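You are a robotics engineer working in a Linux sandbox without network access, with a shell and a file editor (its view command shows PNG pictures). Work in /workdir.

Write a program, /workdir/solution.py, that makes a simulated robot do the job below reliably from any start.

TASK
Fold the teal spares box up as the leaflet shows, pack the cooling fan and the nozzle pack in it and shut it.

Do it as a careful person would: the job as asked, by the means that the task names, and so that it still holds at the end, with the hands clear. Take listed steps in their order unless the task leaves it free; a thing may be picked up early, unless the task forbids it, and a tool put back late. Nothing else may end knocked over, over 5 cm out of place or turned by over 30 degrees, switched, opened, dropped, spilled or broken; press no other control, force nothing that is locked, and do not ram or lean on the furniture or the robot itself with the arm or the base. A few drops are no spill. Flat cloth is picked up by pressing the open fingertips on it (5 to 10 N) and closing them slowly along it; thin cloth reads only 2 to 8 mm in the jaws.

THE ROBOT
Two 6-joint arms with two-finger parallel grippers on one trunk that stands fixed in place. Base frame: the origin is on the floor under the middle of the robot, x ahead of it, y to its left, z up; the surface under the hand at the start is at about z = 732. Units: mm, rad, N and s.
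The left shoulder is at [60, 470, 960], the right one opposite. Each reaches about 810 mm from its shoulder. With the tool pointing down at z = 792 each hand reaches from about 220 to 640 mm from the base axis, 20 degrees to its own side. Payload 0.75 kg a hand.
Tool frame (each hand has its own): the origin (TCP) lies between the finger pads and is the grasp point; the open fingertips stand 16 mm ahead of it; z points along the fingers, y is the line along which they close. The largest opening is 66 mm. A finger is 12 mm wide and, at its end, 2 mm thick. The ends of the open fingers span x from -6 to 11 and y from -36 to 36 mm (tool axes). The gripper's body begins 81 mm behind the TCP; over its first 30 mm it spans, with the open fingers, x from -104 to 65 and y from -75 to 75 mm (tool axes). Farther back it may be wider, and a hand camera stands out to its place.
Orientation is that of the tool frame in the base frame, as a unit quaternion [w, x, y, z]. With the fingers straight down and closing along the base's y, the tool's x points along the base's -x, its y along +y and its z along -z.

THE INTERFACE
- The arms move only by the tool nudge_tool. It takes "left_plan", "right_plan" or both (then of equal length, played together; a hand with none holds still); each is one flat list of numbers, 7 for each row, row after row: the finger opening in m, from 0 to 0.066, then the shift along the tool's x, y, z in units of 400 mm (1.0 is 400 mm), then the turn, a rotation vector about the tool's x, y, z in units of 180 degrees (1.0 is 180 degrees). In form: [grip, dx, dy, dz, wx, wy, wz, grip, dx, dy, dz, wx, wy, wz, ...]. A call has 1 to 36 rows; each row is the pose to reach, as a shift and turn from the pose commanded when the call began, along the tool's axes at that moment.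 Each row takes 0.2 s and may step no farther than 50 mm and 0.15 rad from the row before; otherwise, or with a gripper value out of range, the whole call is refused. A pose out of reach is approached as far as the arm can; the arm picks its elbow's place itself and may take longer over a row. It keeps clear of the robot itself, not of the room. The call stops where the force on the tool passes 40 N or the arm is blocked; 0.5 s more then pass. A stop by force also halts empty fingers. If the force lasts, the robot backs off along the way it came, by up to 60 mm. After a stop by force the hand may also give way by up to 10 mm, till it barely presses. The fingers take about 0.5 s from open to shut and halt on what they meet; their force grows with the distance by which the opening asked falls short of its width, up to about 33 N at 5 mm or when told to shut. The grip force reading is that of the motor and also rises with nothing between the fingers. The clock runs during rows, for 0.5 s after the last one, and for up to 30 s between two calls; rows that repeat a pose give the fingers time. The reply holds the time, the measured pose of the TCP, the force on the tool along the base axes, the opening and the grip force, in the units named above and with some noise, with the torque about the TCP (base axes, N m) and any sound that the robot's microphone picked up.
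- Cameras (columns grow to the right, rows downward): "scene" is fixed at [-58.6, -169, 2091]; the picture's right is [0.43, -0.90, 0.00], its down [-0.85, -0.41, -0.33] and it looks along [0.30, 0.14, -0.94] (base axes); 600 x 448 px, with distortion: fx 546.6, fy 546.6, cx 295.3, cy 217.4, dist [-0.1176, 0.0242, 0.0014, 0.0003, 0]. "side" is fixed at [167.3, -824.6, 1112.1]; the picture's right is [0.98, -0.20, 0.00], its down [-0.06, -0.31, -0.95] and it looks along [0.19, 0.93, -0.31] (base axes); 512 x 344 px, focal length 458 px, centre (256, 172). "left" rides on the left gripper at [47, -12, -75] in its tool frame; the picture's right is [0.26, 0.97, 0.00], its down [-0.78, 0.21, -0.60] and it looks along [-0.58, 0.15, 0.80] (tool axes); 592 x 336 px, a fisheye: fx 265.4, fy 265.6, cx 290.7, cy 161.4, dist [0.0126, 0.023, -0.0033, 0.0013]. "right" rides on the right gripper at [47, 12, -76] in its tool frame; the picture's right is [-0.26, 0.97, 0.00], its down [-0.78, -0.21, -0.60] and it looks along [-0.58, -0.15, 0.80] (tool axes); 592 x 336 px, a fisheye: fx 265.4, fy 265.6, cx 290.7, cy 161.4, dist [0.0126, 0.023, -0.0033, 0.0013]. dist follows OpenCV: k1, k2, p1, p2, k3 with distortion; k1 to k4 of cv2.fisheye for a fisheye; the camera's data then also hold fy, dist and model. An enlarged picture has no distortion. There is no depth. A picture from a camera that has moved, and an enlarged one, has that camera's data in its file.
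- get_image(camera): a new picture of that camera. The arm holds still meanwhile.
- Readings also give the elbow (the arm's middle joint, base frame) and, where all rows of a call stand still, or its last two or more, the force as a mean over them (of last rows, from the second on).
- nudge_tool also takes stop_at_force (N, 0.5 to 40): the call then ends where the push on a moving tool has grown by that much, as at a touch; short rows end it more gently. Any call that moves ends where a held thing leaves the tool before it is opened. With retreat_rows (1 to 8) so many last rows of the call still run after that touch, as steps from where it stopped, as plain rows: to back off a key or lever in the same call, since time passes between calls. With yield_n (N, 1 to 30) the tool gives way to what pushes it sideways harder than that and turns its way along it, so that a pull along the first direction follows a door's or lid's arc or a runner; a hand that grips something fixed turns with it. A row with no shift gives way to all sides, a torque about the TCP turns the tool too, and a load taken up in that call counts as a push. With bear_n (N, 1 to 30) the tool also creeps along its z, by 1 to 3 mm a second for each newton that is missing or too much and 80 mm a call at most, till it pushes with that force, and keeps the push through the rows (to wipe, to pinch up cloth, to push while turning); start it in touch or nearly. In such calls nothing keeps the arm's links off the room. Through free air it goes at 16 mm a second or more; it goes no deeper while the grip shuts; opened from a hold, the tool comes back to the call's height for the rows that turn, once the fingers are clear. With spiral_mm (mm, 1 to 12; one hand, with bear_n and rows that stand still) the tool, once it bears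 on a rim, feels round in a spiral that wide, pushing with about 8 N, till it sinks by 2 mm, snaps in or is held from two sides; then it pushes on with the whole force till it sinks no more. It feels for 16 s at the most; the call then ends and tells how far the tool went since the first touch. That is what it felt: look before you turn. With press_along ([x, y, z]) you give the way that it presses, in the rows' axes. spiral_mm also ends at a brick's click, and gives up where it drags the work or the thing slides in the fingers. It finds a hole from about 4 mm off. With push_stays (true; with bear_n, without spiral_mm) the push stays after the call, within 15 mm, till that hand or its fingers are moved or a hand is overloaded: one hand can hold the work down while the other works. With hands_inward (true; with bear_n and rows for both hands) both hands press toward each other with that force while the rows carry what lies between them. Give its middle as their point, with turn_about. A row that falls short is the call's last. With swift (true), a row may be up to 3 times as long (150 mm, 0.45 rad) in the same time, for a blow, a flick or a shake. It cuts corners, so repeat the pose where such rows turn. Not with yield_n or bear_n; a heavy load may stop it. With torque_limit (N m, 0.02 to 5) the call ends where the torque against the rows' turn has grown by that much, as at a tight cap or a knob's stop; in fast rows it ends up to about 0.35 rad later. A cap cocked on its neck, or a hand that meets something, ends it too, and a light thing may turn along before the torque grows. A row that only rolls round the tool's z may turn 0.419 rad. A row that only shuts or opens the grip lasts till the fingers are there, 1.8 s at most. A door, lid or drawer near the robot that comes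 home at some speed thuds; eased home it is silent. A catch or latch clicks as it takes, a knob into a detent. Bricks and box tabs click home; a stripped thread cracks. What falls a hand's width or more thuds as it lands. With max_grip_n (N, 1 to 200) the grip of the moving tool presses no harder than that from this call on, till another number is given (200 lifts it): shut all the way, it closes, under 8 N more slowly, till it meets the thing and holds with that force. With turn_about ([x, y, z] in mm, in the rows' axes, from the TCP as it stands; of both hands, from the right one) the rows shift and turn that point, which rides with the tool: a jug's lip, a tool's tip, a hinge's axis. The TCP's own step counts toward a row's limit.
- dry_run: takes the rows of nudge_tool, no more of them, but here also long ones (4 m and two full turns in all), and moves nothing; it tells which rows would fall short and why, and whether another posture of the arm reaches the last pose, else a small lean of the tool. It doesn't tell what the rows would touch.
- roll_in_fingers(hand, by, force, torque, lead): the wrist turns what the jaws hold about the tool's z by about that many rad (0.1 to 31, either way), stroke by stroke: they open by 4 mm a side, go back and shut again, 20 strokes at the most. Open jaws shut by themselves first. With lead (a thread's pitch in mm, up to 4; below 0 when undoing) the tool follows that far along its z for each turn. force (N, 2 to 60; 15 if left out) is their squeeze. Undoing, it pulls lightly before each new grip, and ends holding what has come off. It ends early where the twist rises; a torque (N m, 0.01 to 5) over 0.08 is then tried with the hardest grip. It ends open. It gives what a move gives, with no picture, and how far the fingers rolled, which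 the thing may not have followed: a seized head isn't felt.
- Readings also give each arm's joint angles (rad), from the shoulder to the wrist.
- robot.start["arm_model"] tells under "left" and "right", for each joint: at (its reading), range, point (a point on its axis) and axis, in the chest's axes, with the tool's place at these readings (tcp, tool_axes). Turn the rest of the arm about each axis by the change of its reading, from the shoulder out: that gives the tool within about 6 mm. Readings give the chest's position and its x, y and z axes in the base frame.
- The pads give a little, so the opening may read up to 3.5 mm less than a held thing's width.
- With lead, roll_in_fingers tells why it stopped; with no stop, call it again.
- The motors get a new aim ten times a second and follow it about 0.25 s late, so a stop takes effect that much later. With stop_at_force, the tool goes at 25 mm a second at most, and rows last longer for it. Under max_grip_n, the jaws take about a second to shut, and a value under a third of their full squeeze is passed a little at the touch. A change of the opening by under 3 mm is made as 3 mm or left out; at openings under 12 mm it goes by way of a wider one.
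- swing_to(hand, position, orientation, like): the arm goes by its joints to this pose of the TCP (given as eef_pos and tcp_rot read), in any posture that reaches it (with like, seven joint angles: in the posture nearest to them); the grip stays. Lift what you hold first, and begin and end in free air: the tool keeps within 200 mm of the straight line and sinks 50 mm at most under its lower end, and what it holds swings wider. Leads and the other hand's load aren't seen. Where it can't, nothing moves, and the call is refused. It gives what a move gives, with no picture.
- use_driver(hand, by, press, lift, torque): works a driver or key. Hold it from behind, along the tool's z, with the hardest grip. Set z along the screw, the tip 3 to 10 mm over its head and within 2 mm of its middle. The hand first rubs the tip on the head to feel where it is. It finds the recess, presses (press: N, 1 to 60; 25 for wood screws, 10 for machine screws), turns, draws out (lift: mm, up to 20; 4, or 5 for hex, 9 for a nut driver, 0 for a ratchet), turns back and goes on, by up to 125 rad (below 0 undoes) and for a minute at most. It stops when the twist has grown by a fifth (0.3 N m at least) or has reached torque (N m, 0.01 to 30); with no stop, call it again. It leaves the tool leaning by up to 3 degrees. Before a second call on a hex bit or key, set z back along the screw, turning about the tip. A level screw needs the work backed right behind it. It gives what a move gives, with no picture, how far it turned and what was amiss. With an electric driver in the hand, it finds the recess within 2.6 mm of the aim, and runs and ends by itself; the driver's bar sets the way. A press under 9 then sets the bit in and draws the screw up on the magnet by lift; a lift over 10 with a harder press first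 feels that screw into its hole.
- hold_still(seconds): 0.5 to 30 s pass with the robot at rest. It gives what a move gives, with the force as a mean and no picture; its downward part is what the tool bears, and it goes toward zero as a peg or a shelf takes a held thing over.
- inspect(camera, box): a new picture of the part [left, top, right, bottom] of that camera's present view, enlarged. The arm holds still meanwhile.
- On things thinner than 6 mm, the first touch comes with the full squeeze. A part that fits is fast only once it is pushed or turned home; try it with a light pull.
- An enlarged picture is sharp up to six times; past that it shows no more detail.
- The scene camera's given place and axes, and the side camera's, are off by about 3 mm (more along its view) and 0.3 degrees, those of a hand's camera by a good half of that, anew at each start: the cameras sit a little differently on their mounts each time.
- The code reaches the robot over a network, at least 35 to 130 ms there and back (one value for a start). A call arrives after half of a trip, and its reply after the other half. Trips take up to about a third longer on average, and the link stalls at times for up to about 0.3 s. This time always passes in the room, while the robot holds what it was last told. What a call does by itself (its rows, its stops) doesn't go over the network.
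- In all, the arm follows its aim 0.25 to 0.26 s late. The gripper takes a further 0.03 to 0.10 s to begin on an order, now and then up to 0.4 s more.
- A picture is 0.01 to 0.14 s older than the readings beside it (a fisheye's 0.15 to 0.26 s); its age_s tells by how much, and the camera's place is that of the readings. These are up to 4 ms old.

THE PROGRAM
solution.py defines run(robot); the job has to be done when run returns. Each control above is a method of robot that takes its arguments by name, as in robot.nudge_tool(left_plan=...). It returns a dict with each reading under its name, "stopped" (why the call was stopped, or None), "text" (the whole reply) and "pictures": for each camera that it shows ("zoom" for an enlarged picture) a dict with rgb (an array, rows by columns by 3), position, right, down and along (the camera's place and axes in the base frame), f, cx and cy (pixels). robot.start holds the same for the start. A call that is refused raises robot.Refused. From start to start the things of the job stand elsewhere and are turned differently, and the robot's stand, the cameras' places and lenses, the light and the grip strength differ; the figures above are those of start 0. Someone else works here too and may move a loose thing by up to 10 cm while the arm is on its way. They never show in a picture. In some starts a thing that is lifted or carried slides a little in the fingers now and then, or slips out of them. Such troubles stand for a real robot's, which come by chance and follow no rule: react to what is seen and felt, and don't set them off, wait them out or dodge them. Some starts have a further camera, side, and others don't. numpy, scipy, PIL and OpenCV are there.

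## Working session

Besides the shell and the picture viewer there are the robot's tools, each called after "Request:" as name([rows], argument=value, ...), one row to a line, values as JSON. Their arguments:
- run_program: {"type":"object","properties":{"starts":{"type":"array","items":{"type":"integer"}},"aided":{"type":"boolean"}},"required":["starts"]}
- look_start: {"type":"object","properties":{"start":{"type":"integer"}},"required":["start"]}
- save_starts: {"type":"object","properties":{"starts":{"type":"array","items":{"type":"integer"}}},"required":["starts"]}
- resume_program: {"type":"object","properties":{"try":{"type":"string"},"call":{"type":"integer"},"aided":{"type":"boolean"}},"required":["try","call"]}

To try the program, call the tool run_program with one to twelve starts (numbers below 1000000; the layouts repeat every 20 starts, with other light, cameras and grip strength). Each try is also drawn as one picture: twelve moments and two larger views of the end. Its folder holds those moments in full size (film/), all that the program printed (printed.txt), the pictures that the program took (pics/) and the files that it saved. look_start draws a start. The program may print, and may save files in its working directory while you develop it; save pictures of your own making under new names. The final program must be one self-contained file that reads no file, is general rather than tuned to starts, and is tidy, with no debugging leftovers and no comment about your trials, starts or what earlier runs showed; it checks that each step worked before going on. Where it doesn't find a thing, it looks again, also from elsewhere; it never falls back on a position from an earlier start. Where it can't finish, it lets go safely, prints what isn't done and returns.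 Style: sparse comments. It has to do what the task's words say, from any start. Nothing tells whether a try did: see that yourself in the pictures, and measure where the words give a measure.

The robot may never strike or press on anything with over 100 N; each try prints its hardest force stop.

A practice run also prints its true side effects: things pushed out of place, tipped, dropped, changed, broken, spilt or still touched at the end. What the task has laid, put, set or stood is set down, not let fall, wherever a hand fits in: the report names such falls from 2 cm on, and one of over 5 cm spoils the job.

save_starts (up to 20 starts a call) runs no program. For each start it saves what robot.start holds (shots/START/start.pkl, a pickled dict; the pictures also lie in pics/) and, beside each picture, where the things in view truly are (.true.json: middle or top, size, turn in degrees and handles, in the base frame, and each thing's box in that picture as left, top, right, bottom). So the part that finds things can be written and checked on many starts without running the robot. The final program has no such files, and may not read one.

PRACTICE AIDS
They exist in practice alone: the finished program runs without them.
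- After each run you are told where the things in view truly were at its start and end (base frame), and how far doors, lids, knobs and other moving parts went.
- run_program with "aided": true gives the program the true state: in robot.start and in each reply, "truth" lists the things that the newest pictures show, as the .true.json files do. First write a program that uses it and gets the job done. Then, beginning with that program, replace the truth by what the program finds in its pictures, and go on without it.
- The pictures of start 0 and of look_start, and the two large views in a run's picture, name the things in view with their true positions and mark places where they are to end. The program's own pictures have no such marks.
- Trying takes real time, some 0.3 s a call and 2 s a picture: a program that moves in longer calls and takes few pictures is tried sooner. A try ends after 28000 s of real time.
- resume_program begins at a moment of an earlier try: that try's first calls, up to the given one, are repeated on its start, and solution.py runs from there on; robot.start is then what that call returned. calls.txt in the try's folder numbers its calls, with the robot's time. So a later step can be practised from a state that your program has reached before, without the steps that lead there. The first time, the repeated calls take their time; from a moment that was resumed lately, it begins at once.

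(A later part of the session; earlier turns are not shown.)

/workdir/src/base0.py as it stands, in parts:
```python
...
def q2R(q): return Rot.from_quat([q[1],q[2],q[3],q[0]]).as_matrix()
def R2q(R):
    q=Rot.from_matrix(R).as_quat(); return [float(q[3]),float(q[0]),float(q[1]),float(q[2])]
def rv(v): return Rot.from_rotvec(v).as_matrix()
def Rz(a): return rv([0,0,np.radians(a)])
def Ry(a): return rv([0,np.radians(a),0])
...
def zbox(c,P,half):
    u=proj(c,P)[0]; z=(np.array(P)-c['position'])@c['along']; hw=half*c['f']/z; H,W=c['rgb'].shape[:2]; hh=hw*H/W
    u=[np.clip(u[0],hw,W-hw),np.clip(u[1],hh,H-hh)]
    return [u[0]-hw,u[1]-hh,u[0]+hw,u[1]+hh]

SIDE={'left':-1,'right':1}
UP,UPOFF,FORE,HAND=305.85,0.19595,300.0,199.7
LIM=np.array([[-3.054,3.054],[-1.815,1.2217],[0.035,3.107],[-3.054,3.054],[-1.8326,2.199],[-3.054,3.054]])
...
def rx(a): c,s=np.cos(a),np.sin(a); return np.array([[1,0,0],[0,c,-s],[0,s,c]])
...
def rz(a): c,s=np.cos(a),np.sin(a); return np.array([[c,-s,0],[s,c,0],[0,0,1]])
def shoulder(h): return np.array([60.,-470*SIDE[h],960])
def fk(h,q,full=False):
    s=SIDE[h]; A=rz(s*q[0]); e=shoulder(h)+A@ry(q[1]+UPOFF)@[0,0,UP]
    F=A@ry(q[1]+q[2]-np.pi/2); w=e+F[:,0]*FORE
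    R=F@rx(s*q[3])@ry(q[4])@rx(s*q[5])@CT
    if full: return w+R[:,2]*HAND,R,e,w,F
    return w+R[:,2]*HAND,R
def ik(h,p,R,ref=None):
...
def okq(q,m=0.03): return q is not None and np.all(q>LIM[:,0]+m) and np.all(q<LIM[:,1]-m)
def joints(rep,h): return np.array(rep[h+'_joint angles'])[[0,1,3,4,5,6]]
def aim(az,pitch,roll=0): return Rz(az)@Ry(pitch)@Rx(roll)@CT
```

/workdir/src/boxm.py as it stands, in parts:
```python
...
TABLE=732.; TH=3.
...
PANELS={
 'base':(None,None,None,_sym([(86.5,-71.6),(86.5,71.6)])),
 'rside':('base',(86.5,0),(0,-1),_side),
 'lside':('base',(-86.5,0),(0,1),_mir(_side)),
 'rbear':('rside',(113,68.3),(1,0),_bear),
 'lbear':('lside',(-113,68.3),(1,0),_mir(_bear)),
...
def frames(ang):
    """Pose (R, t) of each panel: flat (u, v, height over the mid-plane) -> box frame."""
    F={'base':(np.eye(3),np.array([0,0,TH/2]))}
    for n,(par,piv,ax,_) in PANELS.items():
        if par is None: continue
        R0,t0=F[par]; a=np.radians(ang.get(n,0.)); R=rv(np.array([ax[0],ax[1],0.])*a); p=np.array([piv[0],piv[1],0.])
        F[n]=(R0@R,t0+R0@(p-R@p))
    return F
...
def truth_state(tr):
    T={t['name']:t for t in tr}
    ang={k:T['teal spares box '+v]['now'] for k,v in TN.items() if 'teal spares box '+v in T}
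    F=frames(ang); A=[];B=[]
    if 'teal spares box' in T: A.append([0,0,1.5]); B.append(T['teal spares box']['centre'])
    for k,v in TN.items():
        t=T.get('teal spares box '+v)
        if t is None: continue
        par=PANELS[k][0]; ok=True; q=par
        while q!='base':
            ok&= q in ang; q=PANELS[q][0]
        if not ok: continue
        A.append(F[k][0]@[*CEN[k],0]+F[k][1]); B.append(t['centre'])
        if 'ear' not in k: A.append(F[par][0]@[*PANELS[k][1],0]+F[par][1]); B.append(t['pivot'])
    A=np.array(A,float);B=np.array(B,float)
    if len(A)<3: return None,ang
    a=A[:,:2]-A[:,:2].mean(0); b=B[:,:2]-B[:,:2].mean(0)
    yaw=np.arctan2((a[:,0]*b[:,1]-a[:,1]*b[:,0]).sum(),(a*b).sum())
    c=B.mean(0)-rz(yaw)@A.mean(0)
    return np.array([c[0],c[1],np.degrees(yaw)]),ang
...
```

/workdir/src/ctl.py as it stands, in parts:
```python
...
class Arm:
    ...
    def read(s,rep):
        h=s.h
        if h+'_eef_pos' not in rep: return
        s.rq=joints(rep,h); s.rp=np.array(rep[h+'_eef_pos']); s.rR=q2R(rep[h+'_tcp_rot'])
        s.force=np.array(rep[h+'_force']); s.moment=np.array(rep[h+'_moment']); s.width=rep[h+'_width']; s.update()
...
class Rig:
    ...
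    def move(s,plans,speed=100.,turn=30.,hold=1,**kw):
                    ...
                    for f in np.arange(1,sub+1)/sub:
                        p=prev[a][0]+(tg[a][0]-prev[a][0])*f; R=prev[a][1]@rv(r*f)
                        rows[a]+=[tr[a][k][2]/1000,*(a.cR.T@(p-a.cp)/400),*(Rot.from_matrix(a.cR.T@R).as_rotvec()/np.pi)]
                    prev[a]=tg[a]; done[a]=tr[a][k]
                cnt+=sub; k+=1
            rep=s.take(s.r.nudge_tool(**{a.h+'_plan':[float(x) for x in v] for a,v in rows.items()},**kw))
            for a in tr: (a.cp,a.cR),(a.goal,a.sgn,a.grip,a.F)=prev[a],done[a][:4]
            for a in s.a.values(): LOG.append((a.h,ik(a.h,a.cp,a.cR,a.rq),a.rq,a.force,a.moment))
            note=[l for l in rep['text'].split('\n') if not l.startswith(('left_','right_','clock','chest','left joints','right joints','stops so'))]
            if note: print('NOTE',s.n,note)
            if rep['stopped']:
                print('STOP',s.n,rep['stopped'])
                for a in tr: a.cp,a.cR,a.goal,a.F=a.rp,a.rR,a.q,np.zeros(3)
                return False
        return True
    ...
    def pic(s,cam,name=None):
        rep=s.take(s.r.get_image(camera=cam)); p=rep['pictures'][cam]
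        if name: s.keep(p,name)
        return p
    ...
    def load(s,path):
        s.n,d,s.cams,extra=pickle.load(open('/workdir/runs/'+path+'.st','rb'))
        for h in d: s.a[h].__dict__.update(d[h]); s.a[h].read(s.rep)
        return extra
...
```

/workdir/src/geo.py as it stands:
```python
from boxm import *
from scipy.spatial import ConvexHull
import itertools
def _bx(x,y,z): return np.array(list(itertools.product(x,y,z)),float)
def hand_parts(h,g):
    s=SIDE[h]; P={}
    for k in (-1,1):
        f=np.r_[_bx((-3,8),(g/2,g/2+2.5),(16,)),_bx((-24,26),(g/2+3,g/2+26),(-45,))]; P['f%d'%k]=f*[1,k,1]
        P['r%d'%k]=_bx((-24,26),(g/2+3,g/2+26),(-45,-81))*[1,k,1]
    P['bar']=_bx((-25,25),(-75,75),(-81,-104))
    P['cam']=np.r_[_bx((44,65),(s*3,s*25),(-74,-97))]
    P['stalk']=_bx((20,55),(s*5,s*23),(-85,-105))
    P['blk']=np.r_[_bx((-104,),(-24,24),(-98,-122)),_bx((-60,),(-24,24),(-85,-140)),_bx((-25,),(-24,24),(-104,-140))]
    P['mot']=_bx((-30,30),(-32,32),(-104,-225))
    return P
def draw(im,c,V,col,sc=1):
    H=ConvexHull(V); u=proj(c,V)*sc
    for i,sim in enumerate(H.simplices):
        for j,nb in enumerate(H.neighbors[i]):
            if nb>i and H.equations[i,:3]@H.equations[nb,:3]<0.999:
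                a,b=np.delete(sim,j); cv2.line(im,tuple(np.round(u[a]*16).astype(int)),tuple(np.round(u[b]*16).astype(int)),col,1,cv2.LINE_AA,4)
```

View /workdir/v/a.png

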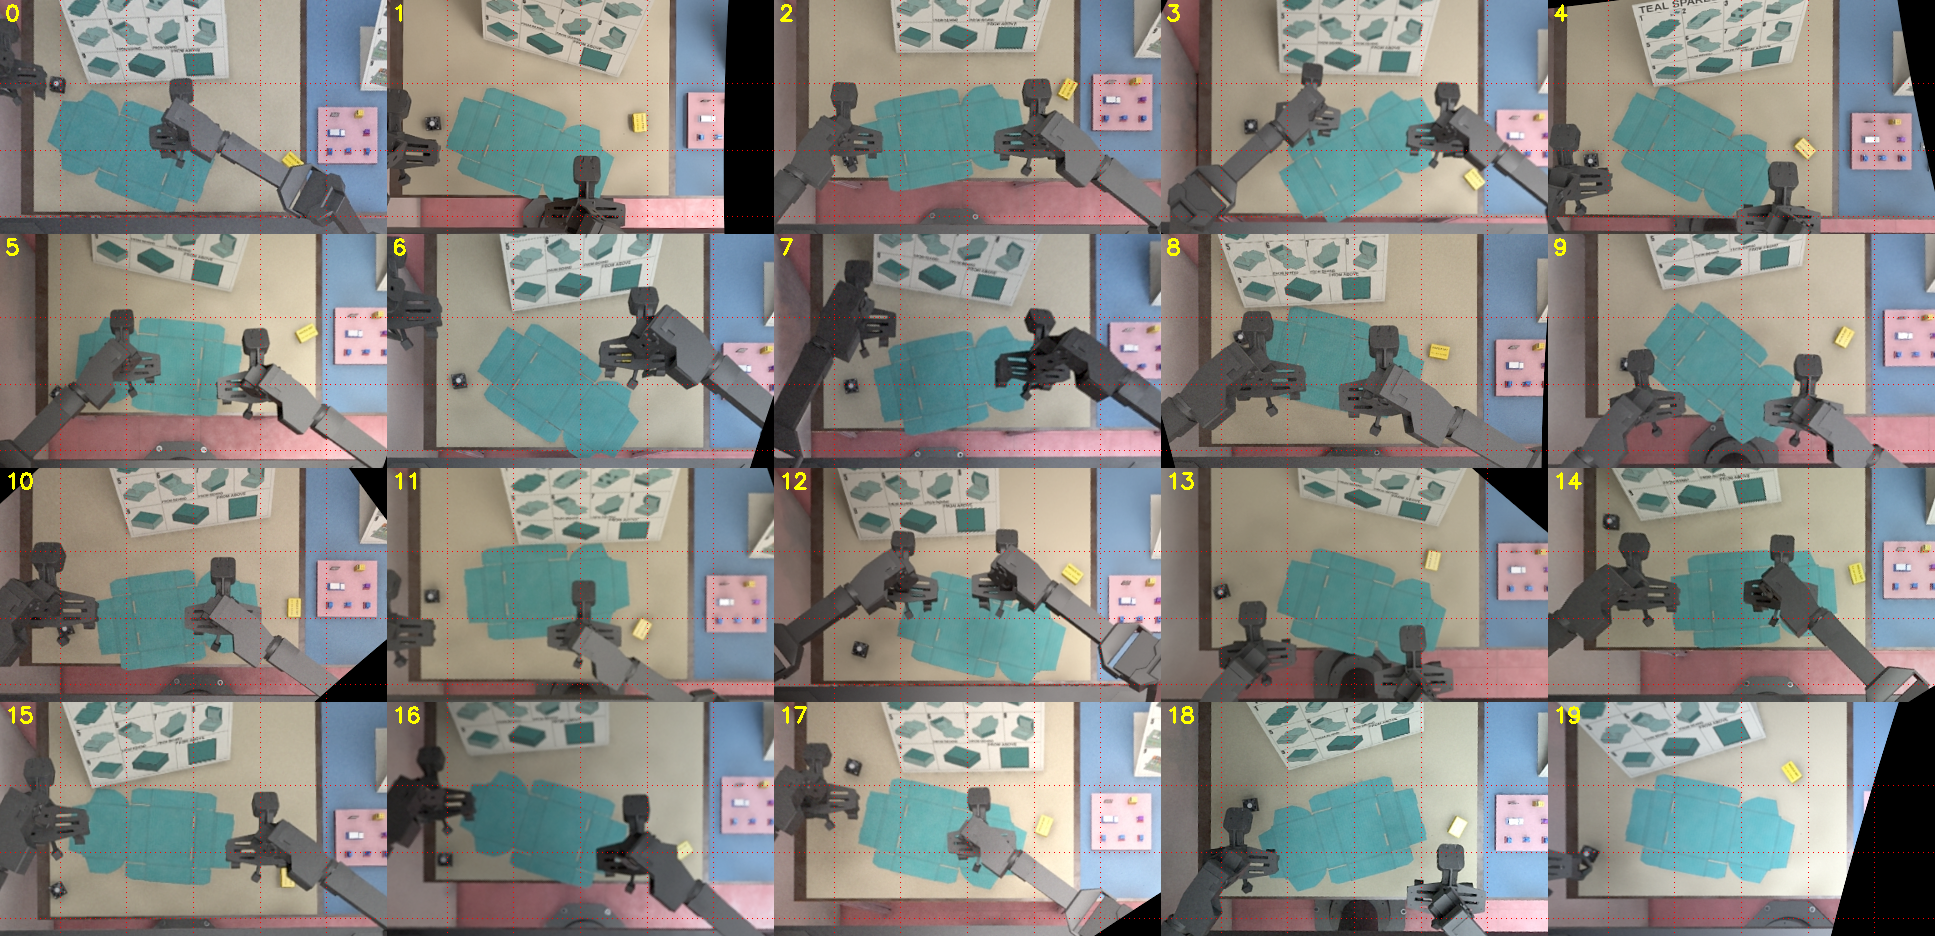

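```bash
cd /workdir; cat > src/rig.py <<'E'
from boxm import *
from scipy.optimize import least_squares
FRIC=np.radians([0.13,1.2,0.36,0.1,0.12,0.2])
STIFF=np.array([170,420,230,25,52,10.])
TIP=np.array([2.5,0,16.]); Z=np.array([0,0,1.]); FLIP=np.array([1.,-1,1])
def sag(h,q):
    p,R,e,w,_=fk(h,q,True); sh=shoulder(h); a=rz(SIDE[h]*q[0])[:,0]
    m=[(0.8,sh+(e-sh)*0.68),(1.1,e+(w-e)*0.55),(1.1,w+R[:,2]*80)]
    return np.radians([0,0.135*9.81e-3*sum(k*(c-sh)@a for k,c in m),0.07*9.81e-3*sum(k*(c-e)@a for k,c in m[1:]),0,0,0])
def give(h,q,F,pt):
    p,R,e,w,Fm=fk(h,q,True); s=SIDE[h]; sh=shoulder(h); A=rz(s*q[0])
    axes=np.array([[0,0,s],A[:,1],A[:,1],s*Fm[:,0],(Fm@rx(s*q[3]))[:,1],s*R[:,2]])
    return np.cross(axes,p+R@pt-np.array([sh,sh,e,w,w,w]))@F/1000/STIFF
def rotvec(R): return Rot.from_matrix(R).as_rotvec()
class Unreachable(Exception): pass
class Way:
    """Tool point pt at p, tool axes R, opening grip, force f on what it touches."""
    def __init__(s,p,R,grip,f=(0,0,0),pt=TIP):
        s.p,s.R,s.grip,s.f,s.pt=np.array(p,float),R,grip,np.array(f,float),np.array(pt,float)
        if np.linalg.det(R)<0: s.R,s.pt=R*FLIP,s.pt*FLIP
    def but(s,d=(0,0,0),grip=None,f=(0,0,0)): return Way(s.p+d,s.R,s.grip if grip is None else grip,f,s.pt)
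    def tcp(s): return s.p-s.R@s.pt
    def toward(s,o,k):
        mix=lambda a,b:a+(b-a)*k
        return Way(mix(s.p,o.p),s.R@rv(rotvec(s.R.T@o.R)*k),mix(s.grip,o.grip),mix(s.f,o.f),mix(s.pt,o.pt))
class Arm:
    def __init__(s,h,rep):
        s.h=h; s.off=np.zeros(6); s.mount=np.zeros(6); s.sgn=np.zeros(6); s.read(rep); s.settle(66.)
    def read(s,rep):
        h=s.h
        if h+'_eef_pos' not in rep: return
        s.rq=joints(rep,h); s.rp=np.array(rep[h+'_eef_pos']); s.rR=q2R(rep[h+'_tcp_rot'])
        s.force=np.array(rep[h+'_force']); s.width=rep[h+'_width']; s.update()
    def update(s):
        s.q=s.rq+s.off; p,s.R=fk(s.h,s.q); s.p=p+s.rp-fk(s.h,s.rq)[0]; s.tip=s.p+s.R@TIP
    def settle(s,grip):
        s.cp,s.cR,s.goal=s.rp,s.rR,s.q; s.way=Way(s.tip,s.R,grip)
    def error(s): return s.p+s.R@s.way.pt-s.way.p
class Rig:
    def __init__(s,robot):
        s.r=robot; s.rep=robot.start; s.a={h:Arm(h,s.rep) for h in SIDE}; s.n=0; s.truth=s.rep.get('truth'); s.cams=s.rep.get('pictures')
    def take(s,rep):
        s.rep=rep; s.n+=1; s.truth=rep.get('truth',s.truth)
        for a in s.a.values(): a.read(rep)
        return rep
    def swing(s,a,w):
        q=ik(a.h,w.tcp(),w.R)-a.off; cp,cR=fk(a.h,q)
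        s.take(s.r.swing_to(hand=a.h,position=cp.tolist(),orientation=R2q(cR),like=np.insert(q,2,0).tolist())); a.settle(a.way.grip); a.cp,a.cR=cp,cR
    def trace(s,plans,speed,turn,hold):
        ways={a:[a.way]+list(w) for a,w in plans.items()}; m=max(map(len,ways.values())); T=np.full(m-1,1e-3)
        for v in ways.values():
            v+=[v[-1]]*(m-len(v))
            for k,(x,y) in enumerate(zip(v,v[1:])):
                T[k]=max(T[k],np.linalg.norm(y.tcp()+y.R@TIP-x.tcp()-x.R@TIP)/speed,np.degrees(np.linalg.norm(rotvec(x.R.T@y.R)))/turn,abs(y.grip-x.grip)/100,np.linalg.norm(y.f-x.f)/25)
        n=int(np.ceil(T.sum()/0.2)); cum=np.r_[0,np.cumsum(T)]; out={}
        for a,v in ways.items():
            q=a.goal; sg=a.sgn; edge=a.q+give(a.h,q,a.way.f,a.way.pt); out[a]=[]
            for t in np.r_[np.arange(1,n+1)/n,np.ones(hold)]*cum[-1]:
                k=min(np.searchsorted(cum,t-1e-9)-1,m-2); w=v[k].toward(v[k+1],(t-cum[k])/T[k]); q=ik(a.h,w.tcp(),w.R,q)
                if q is None or not okq(q-a.off,0.02): raise Unreachable(f'{a.h} hand cannot reach {w.p.round()} {q}')
                qv=q+give(a.h,q,w.f,w.pt); mv=np.abs(qv-edge)>0.0012; sg=np.where(mv,np.sign(qv-edge),sg); edge=np.where(mv,qv,edge)
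                out[a].append((q,sg,w,qv))
        return out
    def move(s,plans,speed=100.,turn=30.,hold=1,**kw):
        tr=s.trace(plans,speed,turn,hold); n=len(next(iter(tr.values()))); k=0
        while k<n:
            rows={a:[] for a in tr}; prev={a:(a.cp,a.cR) for a in tr}; cnt=0
            while k<n:
                tg={a:fk(a.h,L[k][3]-a.off-sag(a.h,L[k][0])+FRIC*L[k][1]) for a,L in tr.items()}
                sub=int(max(np.ceil(max(np.linalg.norm(tg[a][0]-prev[a][0])/48,np.linalg.norm(rotvec(prev[a][1].T@tg[a][1]))/0.145,1e-6)) for a in tr))
                if cnt+sub>36: break
                for a in tr:
                    r=rotvec(prev[a][1].T@tg[a][1])
                    for f in np.arange(1,sub+1)/sub:
                        p=prev[a][0]+(tg[a][0]-prev[a][0])*f; R=prev[a][1]@rv(r*f)
                        rows[a]+=[np.clip(tr[a][k][2].grip,0,66)/1000,*(a.cR.T@(p-a.cp)/400),*(rotvec(a.cR.T@R)/np.pi)]
                    prev[a]=tg[a]
                cnt+=sub; k+=1
            rep=s.take(s.r.nudge_tool(**{a.h+'_plan':[float(x) for x in v] for a,v in rows.items()},**kw))
            for a in tr: (a.cp,a.cR),(a.goal,a.sgn,a.way)=prev[a],tr[a][k-1][:3]
            note=[l for l in rep['text'].split('\n') if not l.startswith(('left_','right_','clock','chest','left joints','right joints','stops so'))]
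            if note: print('NOTE',s.n,note)
            if rep['stopped']:
                print('STOP',s.n,rep['stopped'])
                for a in tr: a.settle(a.way.grip)
                return False
        return True
    def go(s,a,*way,**kw): return s.move({a:way},**kw)
    def wait(s,t): s.take(s.r.hold_still(seconds=t))
    def pic(s,cam,name=None):
        p=s.take(s.r.get_image(camera=cam))['pictures'][cam]
        if name: s.keep(p,name)
        return p
    def zoom(s,cam,P,half,name=None):
        p=s.take(s.r.inspect(camera=cam,box=[int(x) for x in zbox(s.cams[cam],P,half)]))['pictures']['zoom']
        if name: s.keep(p,name)
        return p
    def keep(s,p,name):
        Image.fromarray(p['rgb']).save(name+'.png'); pickle.dump((p,{h:(a.q,a.width,a.mount,a.off) for h,a in s.a.items()},s.truth),open(name+'.pkl','wb'))
    def save(s,name,**extra):
        pickle.dump((s.n,{h:a.__dict__ for h,a in s.a.items()},s.cams,extra),open(name+'.st','wb')); print('SAVED',name,s.n)
    def load(s,path):
        s.n,d,s.cams,extra=pickle.load(open('/workdir/runs/'+path+'.st','rb'))
        for h in d:
            a=s.a[h]; a.__dict__.update(d[h]); a.read(s.rep)
            if 'way' not in d[h]: p,R=fk(h,a.goal); a.way=Way(p+R@TIP,R,a.grip)
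        return extra
class Frame:
    def __init__(s,c,M): s.c,s.M=np.array(c,float),M
    def P(s,u,v,z): return s.c+s.M@[u,v,z]
    def sub(s,c=(0,0,0),M=np.eye(3)): return Frame(s.P(*c),s.M@M)
    def way(s,p,R,grip,f=(0,0,0),pt=TIP): return Way(s.P(*p),s.M@R,grip,s.M@f,pt)
    def local(s,P): return s.M.T@(P-s.c)
E
cat > src/dev.py <<'E'
from rig import *
from geo import hand_parts, draw
from scipy.spatial import ConvexHull
_c={}
def _solid(V,step=12):
    H=ConvexHull(V); pts=[V]
    for t in H.simplices:
        for a,b in ((0,1),(1,2),(0,2)):
            n=int(np.linalg.norm(V[t[a]]-V[t[b]])/step)+1; pts.append(V[t[a]]+(V[t[b]]-V[t[a]])*np.linspace(0,1,n+1)[:,None])
    return np.unique(np.round(np.vstack(pts),1),axis=0),np.unique(np.round(H.equations,4),axis=0)
def hand(h,g):
    k=(h,round(g/2))
    if k not in _c: _c[k]={n:_solid(V) for n,V in hand_parts(h,g).items()}
    return _c[k]
def body(h,q,g):
    p,R,e,w,F=fk(h,q,True); o={}
    for n,(P,E) in hand(h,g).items(): N=E[:,:3]@R.T; o[n]=(P@R.T+p,np.c_[N,E[:,3]-N@p])
    if 'arm' not in _c: _c['arm']=_solid(np.array([(x,y,z) for x in (-300,20) for y in (-30,30) for z in (-28,28)],float),25)
    P,E=_c['arm']; N=E[:,:3]@F.T; o['arm']=(P@F.T+w,np.c_[N,E[:,3]-N@w])
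    return o
def gap(A,B):
    best=(1e9,'')
    for n,(P,E) in A.items():
        for m,(Q,G) in B.items():
            if np.max(np.r_[P.min(0)-Q.max(0),Q.min(0)-P.max(0)])>min(best[0],60): continue
            d=min((P@G[:,:3].T+G[:,3]).max(1).min(),(Q@E[:,:3].T+E[:,3]).max(1).min())
            if d<best[0]: best=(d,n+'-'+m)
    return best
def boxbody(fr,ang):
    F=frames(ang); o={}
    for n,(_,_,_,pl) in PANELS.items():
        if n not in _c: _c[n]=_solid(np.array([(u,v,z) for u,v in pl for z in (-1.5,1.5)],float),6)
        P,E=_c[n]; R=fr.M@F[n][0]; t=fr.P(*F[n][1]); N=E[:,:3]@R.T; o[n]=(P@R.T+t,np.c_[N,E[:,3]-N@t])
    return o
def check(g,tr,tag='',box=None):
    n=len(next(iter(tr.values()))); w={}
    def up(k,v,what=''):
        if v<w.get(k,(1e9,))[0]: w[k]=(v,what)
    for k in sorted({*range(0,n,2),n-1}):
        bd={}
        for a in g.a.values():
            q,gr=(tr[a][k][0],tr[a][k][2].grip) if a in tr else (a.goal,a.way.grip); bd[a.h]=b=body(a.h,q,max(gr,0))
            if a not in tr: continue
            up('reach',UP+FORE-np.linalg.norm(fk(a.h,q,True)[3]-shoulder(a.h)),a.h); up('lim',np.degrees(min((q-LIM[:,0]).min(),(LIM[:,1]-q).min()))); up('q5',np.degrees(abs(q[4])))
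            for nm,(P,E) in b.items():
                up('plate',np.maximum(P[:,0]-178,P[:,2]-833).min(),nm)
                up('leaf',((595-P[:,0])*0.82+(P[:,2]-732)*0.57).min(),nm)
                if nm[0]!='f': up('table',P[:,2].min()-732,nm)
            if box is not None: up('box',*gap({n:v for n,v in b.items() if n[0]!='f'},box))
        up('hands',*gap(bd['left'],bd['right']))
    lim=dict(reach=15,lim=12,q5=15,plate=25,leaf=15,table=15,hands=15,box=6)
    bad={k:f'{v[0]:.0f} {v[1]}' for k,v in w.items() if v[0]<lim[k]}
    if bad: print('TIGHT',tag,bad)
    return w
class Checked(Rig):
    tag=''; boxstate=None
    def trace(s,*a):
        import traceback
        tr=super().trace(*a); f=[x for x in traceback.extract_stack() if 'ops' in x.filename or 'solution' in x.filename or 'tmp' in x.filename][-1]
        check(s,tr,f'{f.name}:{f.lineno}',boxbody(*s.boxstate()) if s.boxstate else None); return tr
class Dry(Checked):
    def __init__(s):
        st=pickle.load(open('/workdir/shots/12/start.pkl','rb'))
        class R: start=st
        super().__init__(R); s.time=0; s.shots=[]
    def place(s,a,q):
        a.rq=q; a.rp,a.rR=fk(a.h,q); a.update(); a.goal=q
    def swing(s,a,w): s.place(a,ik(a.h,w.tcp(),w.R)); a.way=w
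    def move(s,plans,speed=100.,turn=30.,hold=1,**kw):
        tr=s.trace(plans,speed,turn,hold)
        for a,L in tr.items(): s.place(a,L[-1][0]); a.way=L[-1][2]; a.width=a.way.grip
        s.time+=len(L)*0.2+0.6; return True
    def wait(s,t): s.time+=t
    def pic(s,*a,**k): pass
    def zoom(s,*a,**k): pass
    def save(s,*a,**k): pass
def sketch(g,fr,ang,size=420,scale=1.0):
    out=[]
    for right,up in (((0,-1,0),(1,0,0)),((0,-1,0),(0,0,1)),((1,0,0),(0,0,1))):
        r=fr.M@Rz(180)@np.array(right,float); u=fr.M@Rz(180)@np.array(up,float); al=np.cross(u,r); c0=fr.P(0,30,90)
        c=dict(position=c0-al*1e5,right=r,down=-u,along=al,f=1e5*scale,cx=size/2,cy=size/2); im=np.full((size,size,3),255,np.uint8); F=frames(ang)
        for n,(_,_,_,pl) in PANELS.items():
            V=np.array([(a,b,z) for a,b in pl for z in (-1.5,1.5)]); draw(im,c,(V@F[n][0].T+F[n][1])@fr.M.T+fr.c,(0,150,130))
        for a in g.a.values():
            p,R=fk(a.h,a.goal)
            for V in hand_parts(a.h,max(a.way.grip,0)).values(): draw(im,c,V@R.T+p,(220,0,0) if a.h=='left' else (0,0,220))
        out.append(im)
    return np.hstack(out)
E
cat > src/ops.py <<'E'
from rig import *
def cs(a): return np.cos(np.radians(a)),np.sin(np.radians(a))
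HEEL=(8.5,0,16)
def pad(s,g): return (8.5,s*g/2,16)
class Job:
    def __init__(s,g,mirror=False):
        s.g=g; s.m=-1 if mirror else 1; s.F,s.B=(g.a['right'],g.a['left']) if mirror else (g.a['left'],g.a['right']); s.ang={}
    def frame(s,x,y,yaw): return Frame([x,s.m*y,TABLE],np.diag([1.,s.m,1])@Rz(yaw))
    def look(s,tag=''):
        pose,ang=truth_state(s.g.truth)
        if s.m<0: ang={(k.translate(str.maketrans('lr','rl'))[0]+k[1:] if k[1:] in ('side','bear','fear','wing') else k):v for k,v in ang.items()}
        s.pose=np.array([pose[0],s.m*pose[1],pose[2]%360 if s.m>0 else (180-pose[2])%360]); s.box=s.frame(*s.pose); s.ang.update(ang)
        if tag: s.tell(tag)
    def tell(s,tag):
        T={t['name']:t for t in s.g.truth}; L=s.box.M.T
        print(tag,'n',s.g.n,s.pose,'tilt',T.get('teal spares box',{}).get('tilt'),{k:round(v) for k,v in s.ang.items() if abs(v)>1.5},'F',L@s.F.error(),L@s.F.force,'B',L@s.B.error(),L@s.B.force)
    def rise(s,a,h=70):
        w=a.way; s.g.go(a,w.but(),w.but(Z*h),speed=100)
    def press(s,a,fr,u,v,az,pitch,grip=60,force=15,over=70):
        w=fr.way((u,v,3.5),aim(az,pitch),grip,pt=HEEL)
        s.g.go(a,w.but(Z*over),speed=180,turn=45); s.g.go(a,w.but(Z*12),w,speed=60,hold=2); s.g.go(a,w.but(f=-Z*force))
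    def drag(s,a,goal,v,az):
        s.press(a,s.box,0,v,az,55,force=10); to=s.frame(*goal); d=to.P(0,v,0)-s.box.P(0,v,0); f=-Z*10+3*d/max(np.linalg.norm(d),5)
        w=to.way((0,v,3.5),aim(az,55),60,pt=HEEL)
        s.g.go(a,a.way.but(f=f),w.but(f=f),w.but(f=-Z*10),speed=50,turn=15); s.rise(a,30)
    def fold_side(s,name,top=150):
        g=s.g; near=name=='rside'; hold,work=(s.B,s.F) if near else (s.F,s.B); K=Rz(180*near); fr=lambda:s.box.sub(M=K)
        tool=lambda ramp:Ry(ramp)@aim(-90,60); pt=pad(-1,66)
        s.press(hold,fr(),15,-25,100,52); s.look('hold')
        for k in range(3):
            f=fr(); a0=s.ang.get(name,0)
            if a0>5.5: break
            w=f.way((-146,-10,1.5),tool(-8),66,pt=pt)
            g.go(work,w.but(Z*(70 if k==0 else 15)),speed=180,turn=45); g.go(work,w,w.but(f=-2*Z),speed=60)
            def lift(a,n=10):
                c,sn=cs(a); return f.way((-86.5-53*c,-10,1.5+53*sn),tool(-8+a/2),66,n*np.array([c,0,-sn])+(min(a/10,2)-(a==0))*np.array([sn,0,c]),pt)
            g.go(work,lift(0),speed=20); g.go(work,*[lift(a) for a in np.linspace(0,30,7)],speed=50,hold=0); s.look('lift')
            g.go(work,f.way((-160,-10,30),tool(-8),66,pt=pt),speed=80); s.look('rest')
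        f=fr()
        def arc(a,r=45,n=3):
            c,sn=cs(a); E=np.array([-86.5-53*c-1.5*sn,45,1.5+53*sn-1.5*c]); d=np.array([0.34,0,-0.94]) if a<70 else np.array([c,0,-sn])
            return f.way(E+d*min(53-r,3+a/5),tool(-20),66,n*min(a/60,1)*np.array([sn,0,c]),pt)
        w=f.way((-148,45,1.5),tool(-20),66,pt=pt); g.go(work,w.but(Z*20),w,w.but(f=-1*Z),speed=60)
        g.go(work,*[arc(a) for a in np.linspace(6,top,14)],speed=45); s.look('top'); g.wait(8); s.look('held')
        s.arc=arc; s.work=work; s.hold=hold
    def leave_side(s,top):
        s.g.go(s.work,*[s.arc(a,n=0) for a in np.linspace(top,72,6)],speed=70); s.look('rest')
E
cat > /tmp/d.py <<'E'
import sys; sys.path.insert(0,'/workdir/src')
from dev import *; from ops import *
class DJ(Job):
    def look(s,tag=''): s.box=s.frame(*s.pose)
g=Dry(); j=DJ(g); j.pose=np.array([400,20,160.]); j.look(); ims=[]
g.swing(j.F,j.box.way((0,-100,120),aim(120,55),66)); g.swing(j.B,j.box.way((0,100,120),aim(-90,55),66))
j.fold_side('lside',175); ims.append(sketch(g,j.box,{'lside':175})); j.leave_side(175); j.rise(j.B); j.rise(j.F)
g.go(j.B,j.box.way((0,100,120),aim(-90,55),66))
g.go(j.F,j.box.way((0,-100,120),aim(90,55),66))
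j.fold_side('rside',150); ims.append(sketch(g,j.box,{'lside':90,'rside':150})); j.leave_side(150)
Image.fromarray(np.vstack(ims)).save('/workdir/v/a.png'); print(g.time)
E
python3 /tmp/d.py
```

```text
TIGHT fold_side:34 {'lim': '8 '}
TIGHT fold_side:37 {'lim': '8 '}
TIGHT fold_side:37 {'lim': '12 '}
TIGHT fold_side:38 {'lim': '9 '}
TIGHT fold_side:34 {'lim': '10 '}
TIGHT fold_side:34 {'lim': '8 '}
TIGHT fold_side:37 {'lim': '8 '}
TIGHT fold_side:37 {'lim': '12 '}
TIGHT fold_side:38 {'lim': '9 '}
TIGHT fold_side:34 {'lim': '10 '}
TIGHT fold_side:34 {'lim': '8 '}
TIGHT fold_side:37 {'lim': '8 '}
TIGHT fold_side:37 {'lim': '12 '}
TIGHT fold_side:38 {'lim': '9 '}
TIGHT fold_side:43 {'lim': '11 '}
TIGHT fold_side:38 {'plate': '23 bar'}
TIGHT fold_side:38 {'plate': '23 bar'}
TIGHT fold_side:38 {'plate': '23 bar'}
TIGHT fold_side:43 {'lim': '7 '}
TIGHT fold_side:44 {'lim': '10 '}
90.60000000000002
```

View /workdir/v/a.png

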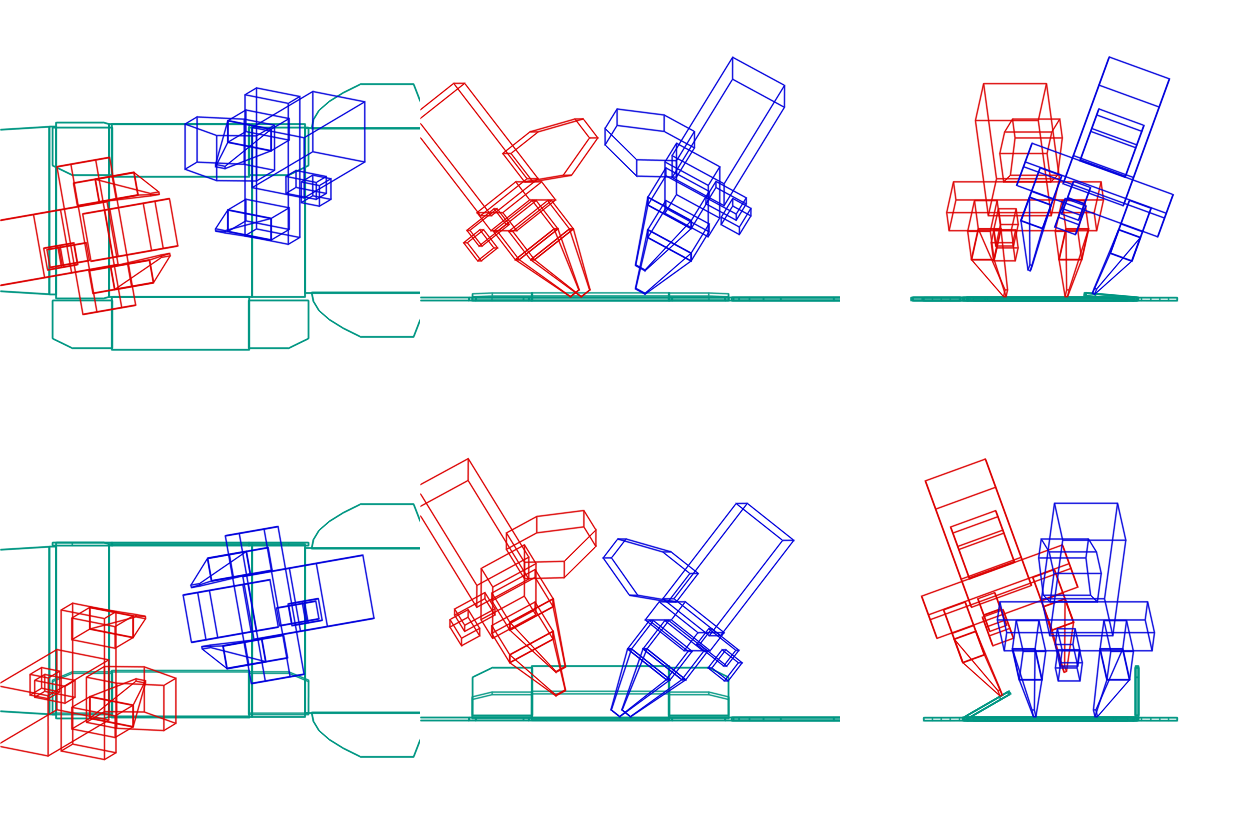

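```bash
cd /workdir; sed -i 's/lim=12,q5=15,plate=25/lim=5,q5=15,plate=20/' src/dev.py; cat > solution.py <<'E'
import sys; sys.path.insert(0,'/workdir/src')
from dev import *; from ops import *
def run(robot):
    g=Checked(robot); g.load('006_start12/cal'); j=Job(g)
    g.zoom('scene',[380,10,732],110); j.look('start')
    g.go(j.F,j.box.way((0,-100,120),aim(120,55),66)); g.go(j.B,j.box.way((0,120,120),aim(-90,55),66))
    j.drag(j.F,(400,20,160),0,115); j.look('drag')
    j.fold_side('lside',175); g.zoom('side',j.box.P(-50,0,30),120,'z1'); g.zoom('scene',j.box.c,110); j.leave_side(175); j.rise(j.B); j.rise(j.F); j.look('rest')
    g.move({j.B:[j.box.way((0,100,120),aim(-90,55),66)],j.F:[j.box.way((0,-100,120),aim(90,55),66)]})
    j.fold_side('rside',150); j.leave_side(150); j.rise(j.F); j.look('rest'); g.zoom('side',j.box.P(0,0,30),160,'z2'); g.zoom('scene',j.box.c,110)
    g.save('sides')
E
```

```text
(no output)
```

Request:
resume_program(try="006_start12", call=28, aided=true)

```text
start 12: the program ran to its end; ended at 125 s after 40 calls; force stops 0; side effects: spares box is still touched; picture: runs/015_start12/film.png
truly, at the start (base frame, mm): teal spares box middle [383.0, 12.0, 733.0], turned 166.0 degrees; cooling fan middle [305.0, 317.0, 742.0], turned -106.0 degrees; teal spares box inside top [382.0, 11.0, 735.0], turned 166.0 degrees; nozzle pack middle [529.0, -314.0, 741.0], turned -128.0 degrees; teal spares box right front ear middle [297.0, 135.0, 733.0], turned to -0.0 degrees (shut 90.0, open 0.0); teal spares box front wall middle [407.0, 108.0, 733.0], turned to -0.0 degrees (shut 90.0, open 0.0); teal spares box wall top middle [414.0, 137.0, 733.0], turned to -0.0 degrees (shut 90.0, open 0.0); teal spares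 box back wall middle [358.0, -83.0, 733.0], turned to -0.0 degrees (shut 90.0, open 0.0); teal spares box inner wall middle [421.0, 165.0, 733.0], turned to -0.0 degrees (shut 90.0, open 0.0); teal spares box lid middle [336.0, -173.0, 733.0], turned to -0.0 degrees (shut 90.0, open 0.0); teal spares box right side middle [273.0, 40.0, 733.0], turned to -0.0 degrees (shut 90.0, open 0.0); teal spares box right back ear middle [249.0, -54.0, 733.0], turned to 0.0 degrees (shut 90.0, open 0.0); teal spares box right lid wing middle [236.0, -151.0, 733.0], turned to 0.0 degrees (shut 90.0, open 0.0); teal spares box left back ear middle [468.0, -110.0, 733.0], turned to 0.0 degrees (shut 90.0, open 0.0); teal spares box left lid wing middle [434.0, -201.0, 733.0], turned to 0.0 degrees (shut 90.0, open 0.0); teal spares box lid flap middle [314.0, -259.0, 733.0], turned to 0.0 degrees (shut 90.0, open 0.0)
truly, at the end (base frame, mm): teal spares box middle [392.0, 15.0, 733.0], turned 163.0 degrees; cooling fan middle [305.0, 317.0, 742.0], turned -106.0 degrees; teal spares box inside top [391.0, 13.0, 735.0], turned 163.0 degrees; nozzle pack middle [529.0, -314.0, 741.0], turned -128.0 degrees; teal spares box back wall middle [362.0, -79.0, 734.0], turned to 0.2 degrees (shut 90.0, open 0.0); teal spares box left side middle [473.0, -10.0, 760.0], turned to 91.7 degrees (shut 90.0, open 0.0); teal spares box left back ear middle [461.0, -104.0, 760.0], turned to -31.9 degrees (shut 90.0, open 0.0); teal spares box front wall middle [421.0, 109.0, 734.0], turned to 0.3 degrees (shut 90.0, open 0.0); teal spares box right side middle [284.0, 48.0, 736.0], turned to 6.1 degrees (shut 90.0, open 0.0); teal spares box right back ear middle [255.0, -45.0, 736.0], turned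 to 0.1 degrees (shut 90.0, open 0.0); teal spares box left front ear middle [516.0, 73.0, 760.0], turned to -33.6 degrees (shut 90.0, open 0.0); teal spares box right front ear middle [313.0, 142.0, 736.0], turned to 0.0 degrees (shut 90.0, open 0.0); teal spares box wall top middle [429.0, 137.0, 734.0], turned to -0.0 degrees (shut 90.0, open 0.0); teal spares box lid middle [335.0, -168.0, 734.0], turned to -0.2 degrees (shut 90.0, open 0.0); teal spares box left lid wing middle [432.0, -201.0, 734.0], turned to 0.0 degrees (shut 90.0, open 0.0); teal spares box inner wall middle [438.0, 166.0, 734.0], turned to -0.0 degrees (shut 90.0, open 0.0)
truly, parts that move: teal spares box right front ear turns from 90 (shut) to 0 (open) degrees: -0 at the start, -0 to -0 on the way, 0 at the end; teal spares box front wall turns from 90 (shut) to 0 (open) degrees: -0 at the start, -0 to 0.6 on the way, 0.3 at the end; teal spares box wall top turns from 90 (shut) to 0 (open) degrees: -0 at the start, -0 to -0 on the way, -0 at the end; teal spares box back wall turns from 90 (shut) to 0 (open) degrees: -0 at the start, -0 to 0.2 on the way, 0.2 at the end; teal spares box inner wall turns from 90 (shut) to 0 (open) degrees: -0 at the start, -0 to -0 on the way, -0 at the end; teal spares box lid turns from 90 (shut) to 0 (open) degrees: -0 at the start, -0.2 to -0 on the way, -0.2 at the end; teal spares box right side turns from 90 (shut) to 0 (open) degrees: -0 at the start, -0 to 23.7 on the way, 6.1 at the end; teal spares box right back ear turns from 90 (shut) to 0 (open) degrees: 0 at the start, 0 to 0.1 on the way, 0.1 at the end
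start n 29 [382.6  12.4 165.8] tilt 0 {} F [ 1.1 -1.2  1.8] [-2.1  0.5 -1.1] B [-1.1  0.3  2.5] [-3.  -3.6 -0.8]
drag n 36 [392.6  18.8 165.2] tilt 0 {} F [ 1.3 -1.2 -2.7] [-2.3  1.9 -2.6] B [ 0.4 -0.8 -0.9] [1.  1.8 1.5]
hold n 39 [392.6  19.1 165.1] tilt 0 {} F [ 0.9 -1.2 -1.8] [-6.1  7.  14. ] B [ 0.2 -1.4 -0.9] [0.6 1.5 1.7]
lift n 43 [386.8  20.2 163.4] tilt 0 {'lside': 23} F [ 5.2 -1.2 -2. ] [ 2.   2.9 17.7] B [ 3.1  5.8 -5.9] [-15.2  -8.   -1.6]
rest n 44 [386.7  20.4 163.4] tilt 0 {'lside': 6} F [ 5.4 -1.4 -2. ] [ 1.9  1.7 18. ] B [-0.5  0.7  0.8] [6.4 8.3 1.1]
top n 46 [386.7  20.4 163.4] tilt 0 {'lbear': -18, 'lside': 144, 'lfear': -18} F [ 5.3 -1.5 -2.1] [-0.2  2.3 16.3] B [-14.   -2.3  18.6] [-4.3  4.5 16.6]
held n 47 [386.6  20.4 163.4] tilt 0 {'lbear': -60, 'lside': 157, 'lfear': -64} F [ 5.5 -1.5 -2. ] [-0.1  2.2 16.6] B [-9.1 -2.  11.7] [-4.6 -1.8 12.4]
rest n 50 [386.7  20.4 163.4] tilt 0 {'lbear': -32, 'lside': 92, 'lfear': -34} F [ 5.5 -1.5 -2. ] [ 1.2  2.7 17.7] B [-0.1  1.   0.7] [4.6 5.4 0.3]
rest n 52 [387.6  20.3 163.4] tilt 0 {'lbear': -32, 'lside': 92, 'lfear': -34} F [-0.8 -2.  -0.7] [ 0.2  1.  -2.7] B [-0.5 -0.2 -1.2] [-0.7 -0.8 -3.5]
hold n 56 [387.3  19.7 163.5] tilt 0 {'lbear': -32, 'lside': 92, 'lfear': -34} F [-0.6  0.7  1.3] [-1.8  0.9 -2.4] B [-0.4  1.6 -0.2] [-2.3 -9.2 13.1]
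TIGHT fold_side:34 {'plate': '19 bar'}
lift n 60 [391.3  15.7 163.1] tilt 0 {'lbear': -32, 'rside': 24, 'lside': 92, 'lfear': -34} F [-3.5 -2.2 -7.3] [15.4 -4.1  2.7] B [-4.5  4.5 -0.1] [-5.2 -2.4 16.3]
TIGHT fold_side:38 {'plate': '13 bar'}
rest n 61 [391.4  15.5 163.1] tilt 0 {'lbear': -32, 'rside': 7, 'lside': 92, 'lfear': -34} F [ 0.  -0.6 -0.8] [-3.2  2.4 -2.2] B [-4.5  4.5 -0.1] [-3.7 -2.5 16.6]
TIGHT fold_side:43 {'lim': '1 ', 'q5': '14 ', 'plate': '14 bar'}
TIGHT fold_side:44 {'q5': '15 '}
top n 63 [391.9  15.1 162.8] tilt 0 {'lbear': -32, 'rside': 6, 'lside': 92, 'lfear': -34} F [-0.7 -2.6 -2.8] [ 2.5 -1.   1.2] B [-4.6  4.8 -0.1] [-4.6 -1.7 16.5]
held n 64 [391.6  15.  162.8] tilt 0 {'lbear': -32, 'rside': 6, 'lside': 92, 'lfear': -34} F [-2.  -2.5 -2.7] [1.3 0.6 2.8] B [-4.4  4.9 -0.1] [-3.6 -1.9 15.1]
rest n 65 [391.6  15.  162.8] tilt 0 {'lbear': -32, 'rside': 6, 'lside': 92, 'lfear': -34} F [-0.1 -0.  -0.2] [-4.2  1.3 -2.9] B [-4.4  4.9 -0.1] [-4.  -1.5 15.7]
rest n 66 [391.5  15.  162.8] tilt 0 {'lbear': -32, 'rside': 6, 'lside': 92, 'lfear': -34} F [ 1.   0.8 -0.1] [-1.  -0.2 -2.8] B [-4.3  4.9 -0.1] [-3.5 -1.6 15.6]
SAVED sides 68
```

```bash
cd /workdir; cat $(ls -d runs/* | tail -1)/printed.txt | cut -c1-200 | head -24
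```

```text
start n 29 [382.6  12.4 165.8] tilt 0 {} F [ 1.1 -1.2  1.8] [-2.1  0.5 -1.1] B [-1.1  0.3  2.5] [-3.  -3.6 -0.8]
drag n 36 [392.6  18.8 165.2] tilt 0 {} F [ 1.3 -1.2 -2.7] [-2.3  1.9 -2.6] B [ 0.4 -0.8 -0.9] [1.  1.8 1.5]
hold n 39 [392.6  19.1 165.1] tilt 0 {} F [ 0.9 -1.2 -1.8] [-6.1  7.  14. ] B [ 0.2 -1.4 -0.9] [0.6 1.5 1.7]
lift n 43 [386.8  20.2 163.4] tilt 0 {'lside': 23} F [ 5.2 -1.2 -2. ] [ 2.   2.9 17.7] B [ 3.1  5.8 -5.9] [-15.2  -8.   -1.6]
rest n 44 [386.7  20.4 163.4] tilt 0 {'lside': 6} F [ 5.4 -1.4 -2. ] [ 1.9  1.7 18. ] B [-0.5  0.7  0.8] [6.4 8.3 1.1]
top n 46 [386.7  20.4 163.4] tilt 0 {'lbear': -18, 'lside': 144, 'lfear': -18} F [ 5.3 -1.5 -2.1] [-0.2  2.3 16.3] B [-14.   -2.3  18.6] [-4.3  4.5 16.6]
held n 47 [386.6  20.4 163.4] tilt 0 {'lbear': -60, 'lside': 157, 'lfear': -64} F [ 5.5 -1.5 -2. ] [-0.1  2.2 16.6] B [-9.1 -2.  11.7] [-4.6 -1.8 12.4]
rest n 50 [386.7  20.4 163.4] tilt 0 {'lbear': -32, 'lside': 92, 'lfear': -34} F [ 5.5 -1.5 -2. ] [ 1.2  2.7 17.7] B [-0.1  1.   0.7] [4.6 5.4 0.3]
rest n 52 [387.6  20.3 163.4] tilt 0 {'lbear': -32, 'lside': 92, 'lfear': -34} F [-0.8 -2.  -0.7] [ 0.2  1.  -2.7] B [-0.5 -0.2 -1.2] [-0.7 -0.8 -3.5]
hold n 56 [387.3  19.7 163.5] tilt 0 {'lbear': -32, 'lside': 92, 'lfear': -34} F [-0.6  0.7  1.3] [-1.8  0.9 -2.4] B [-0.4  1.6 -0.2] [-2.3 -9.2 13.1]
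TIGHT fold_side:34 {'plate': '19 bar'}
lift n 60 [391.3  15.7 163.1] tilt 0 {'lbear': -32, 'rside': 24, 'lside': 92, 'lfear': -34} F [-3.5 -2.2 -7.3] [15.4 -4.1  2.7] B [-4.5  4.5 -0.1] [-5.2 -2.4 16.3]
TIGHT fold_side:38 {'plate': '13 bar'}
rest n 61 [391.4  15.5 163.1] tilt 0 {'lbear': -32, 'rside': 7, 'lside': 92, 'lfear': -34} F [ 0.  -0.6 -0.8] [-3.2  2.4 -2.2] B [-4.5  4.5 -0.1] [-3.7 -2.5 16.6]
TIGHT fold_side:43 {'lim': '1 ', 'q5': '14 ', 'plate': '14 bar'}
TIGHT fold_side:44 {'q5': '15 '}
top n 63 [391.9  15.1 162.8] tilt 0 {'lbear': -32, 'rside': 6, 'lside': 92, 'lfear': -34} F [-0.7 -2.6 -2.8] [ 2.5 -1.   1.2] B [-4.6  4.8 -0.1] [-4.6 -1.7 16.5]
held n 64 [391.6  15.  162.8] tilt 0 {'lbear': -32, 'rside': 6, 'lside': 92, 'lfear': -34} F [-2.  -2.5 -2.7] [1.3 0.6 2.8] B [-4.4  4.9 -0.1] [-3.6 -1.9 15.1]
rest n 65 [391.6  15.  162.8] tilt 0 {'lbear': -32, 'rside': 6, 'lside': 92, 'lfear': -34} F [-0.1 -0.  -0.2] [-4.2  1.3 -2.9] B [-4.4  4.9 -0.1] [-4.  -1.5 15.7]
rest n 66 [391.5  15.  162.8] tilt 0 {'lbear': -32, 'rside': 6, 'lside': 92, 'lfear': -34} F [ 1.   0.8 -0.1] [-1.  -0.2 -2.8] B [-4.3  4.9 -0.1] [-3.5 -1.6 15.6]
SAVED sides 68
```

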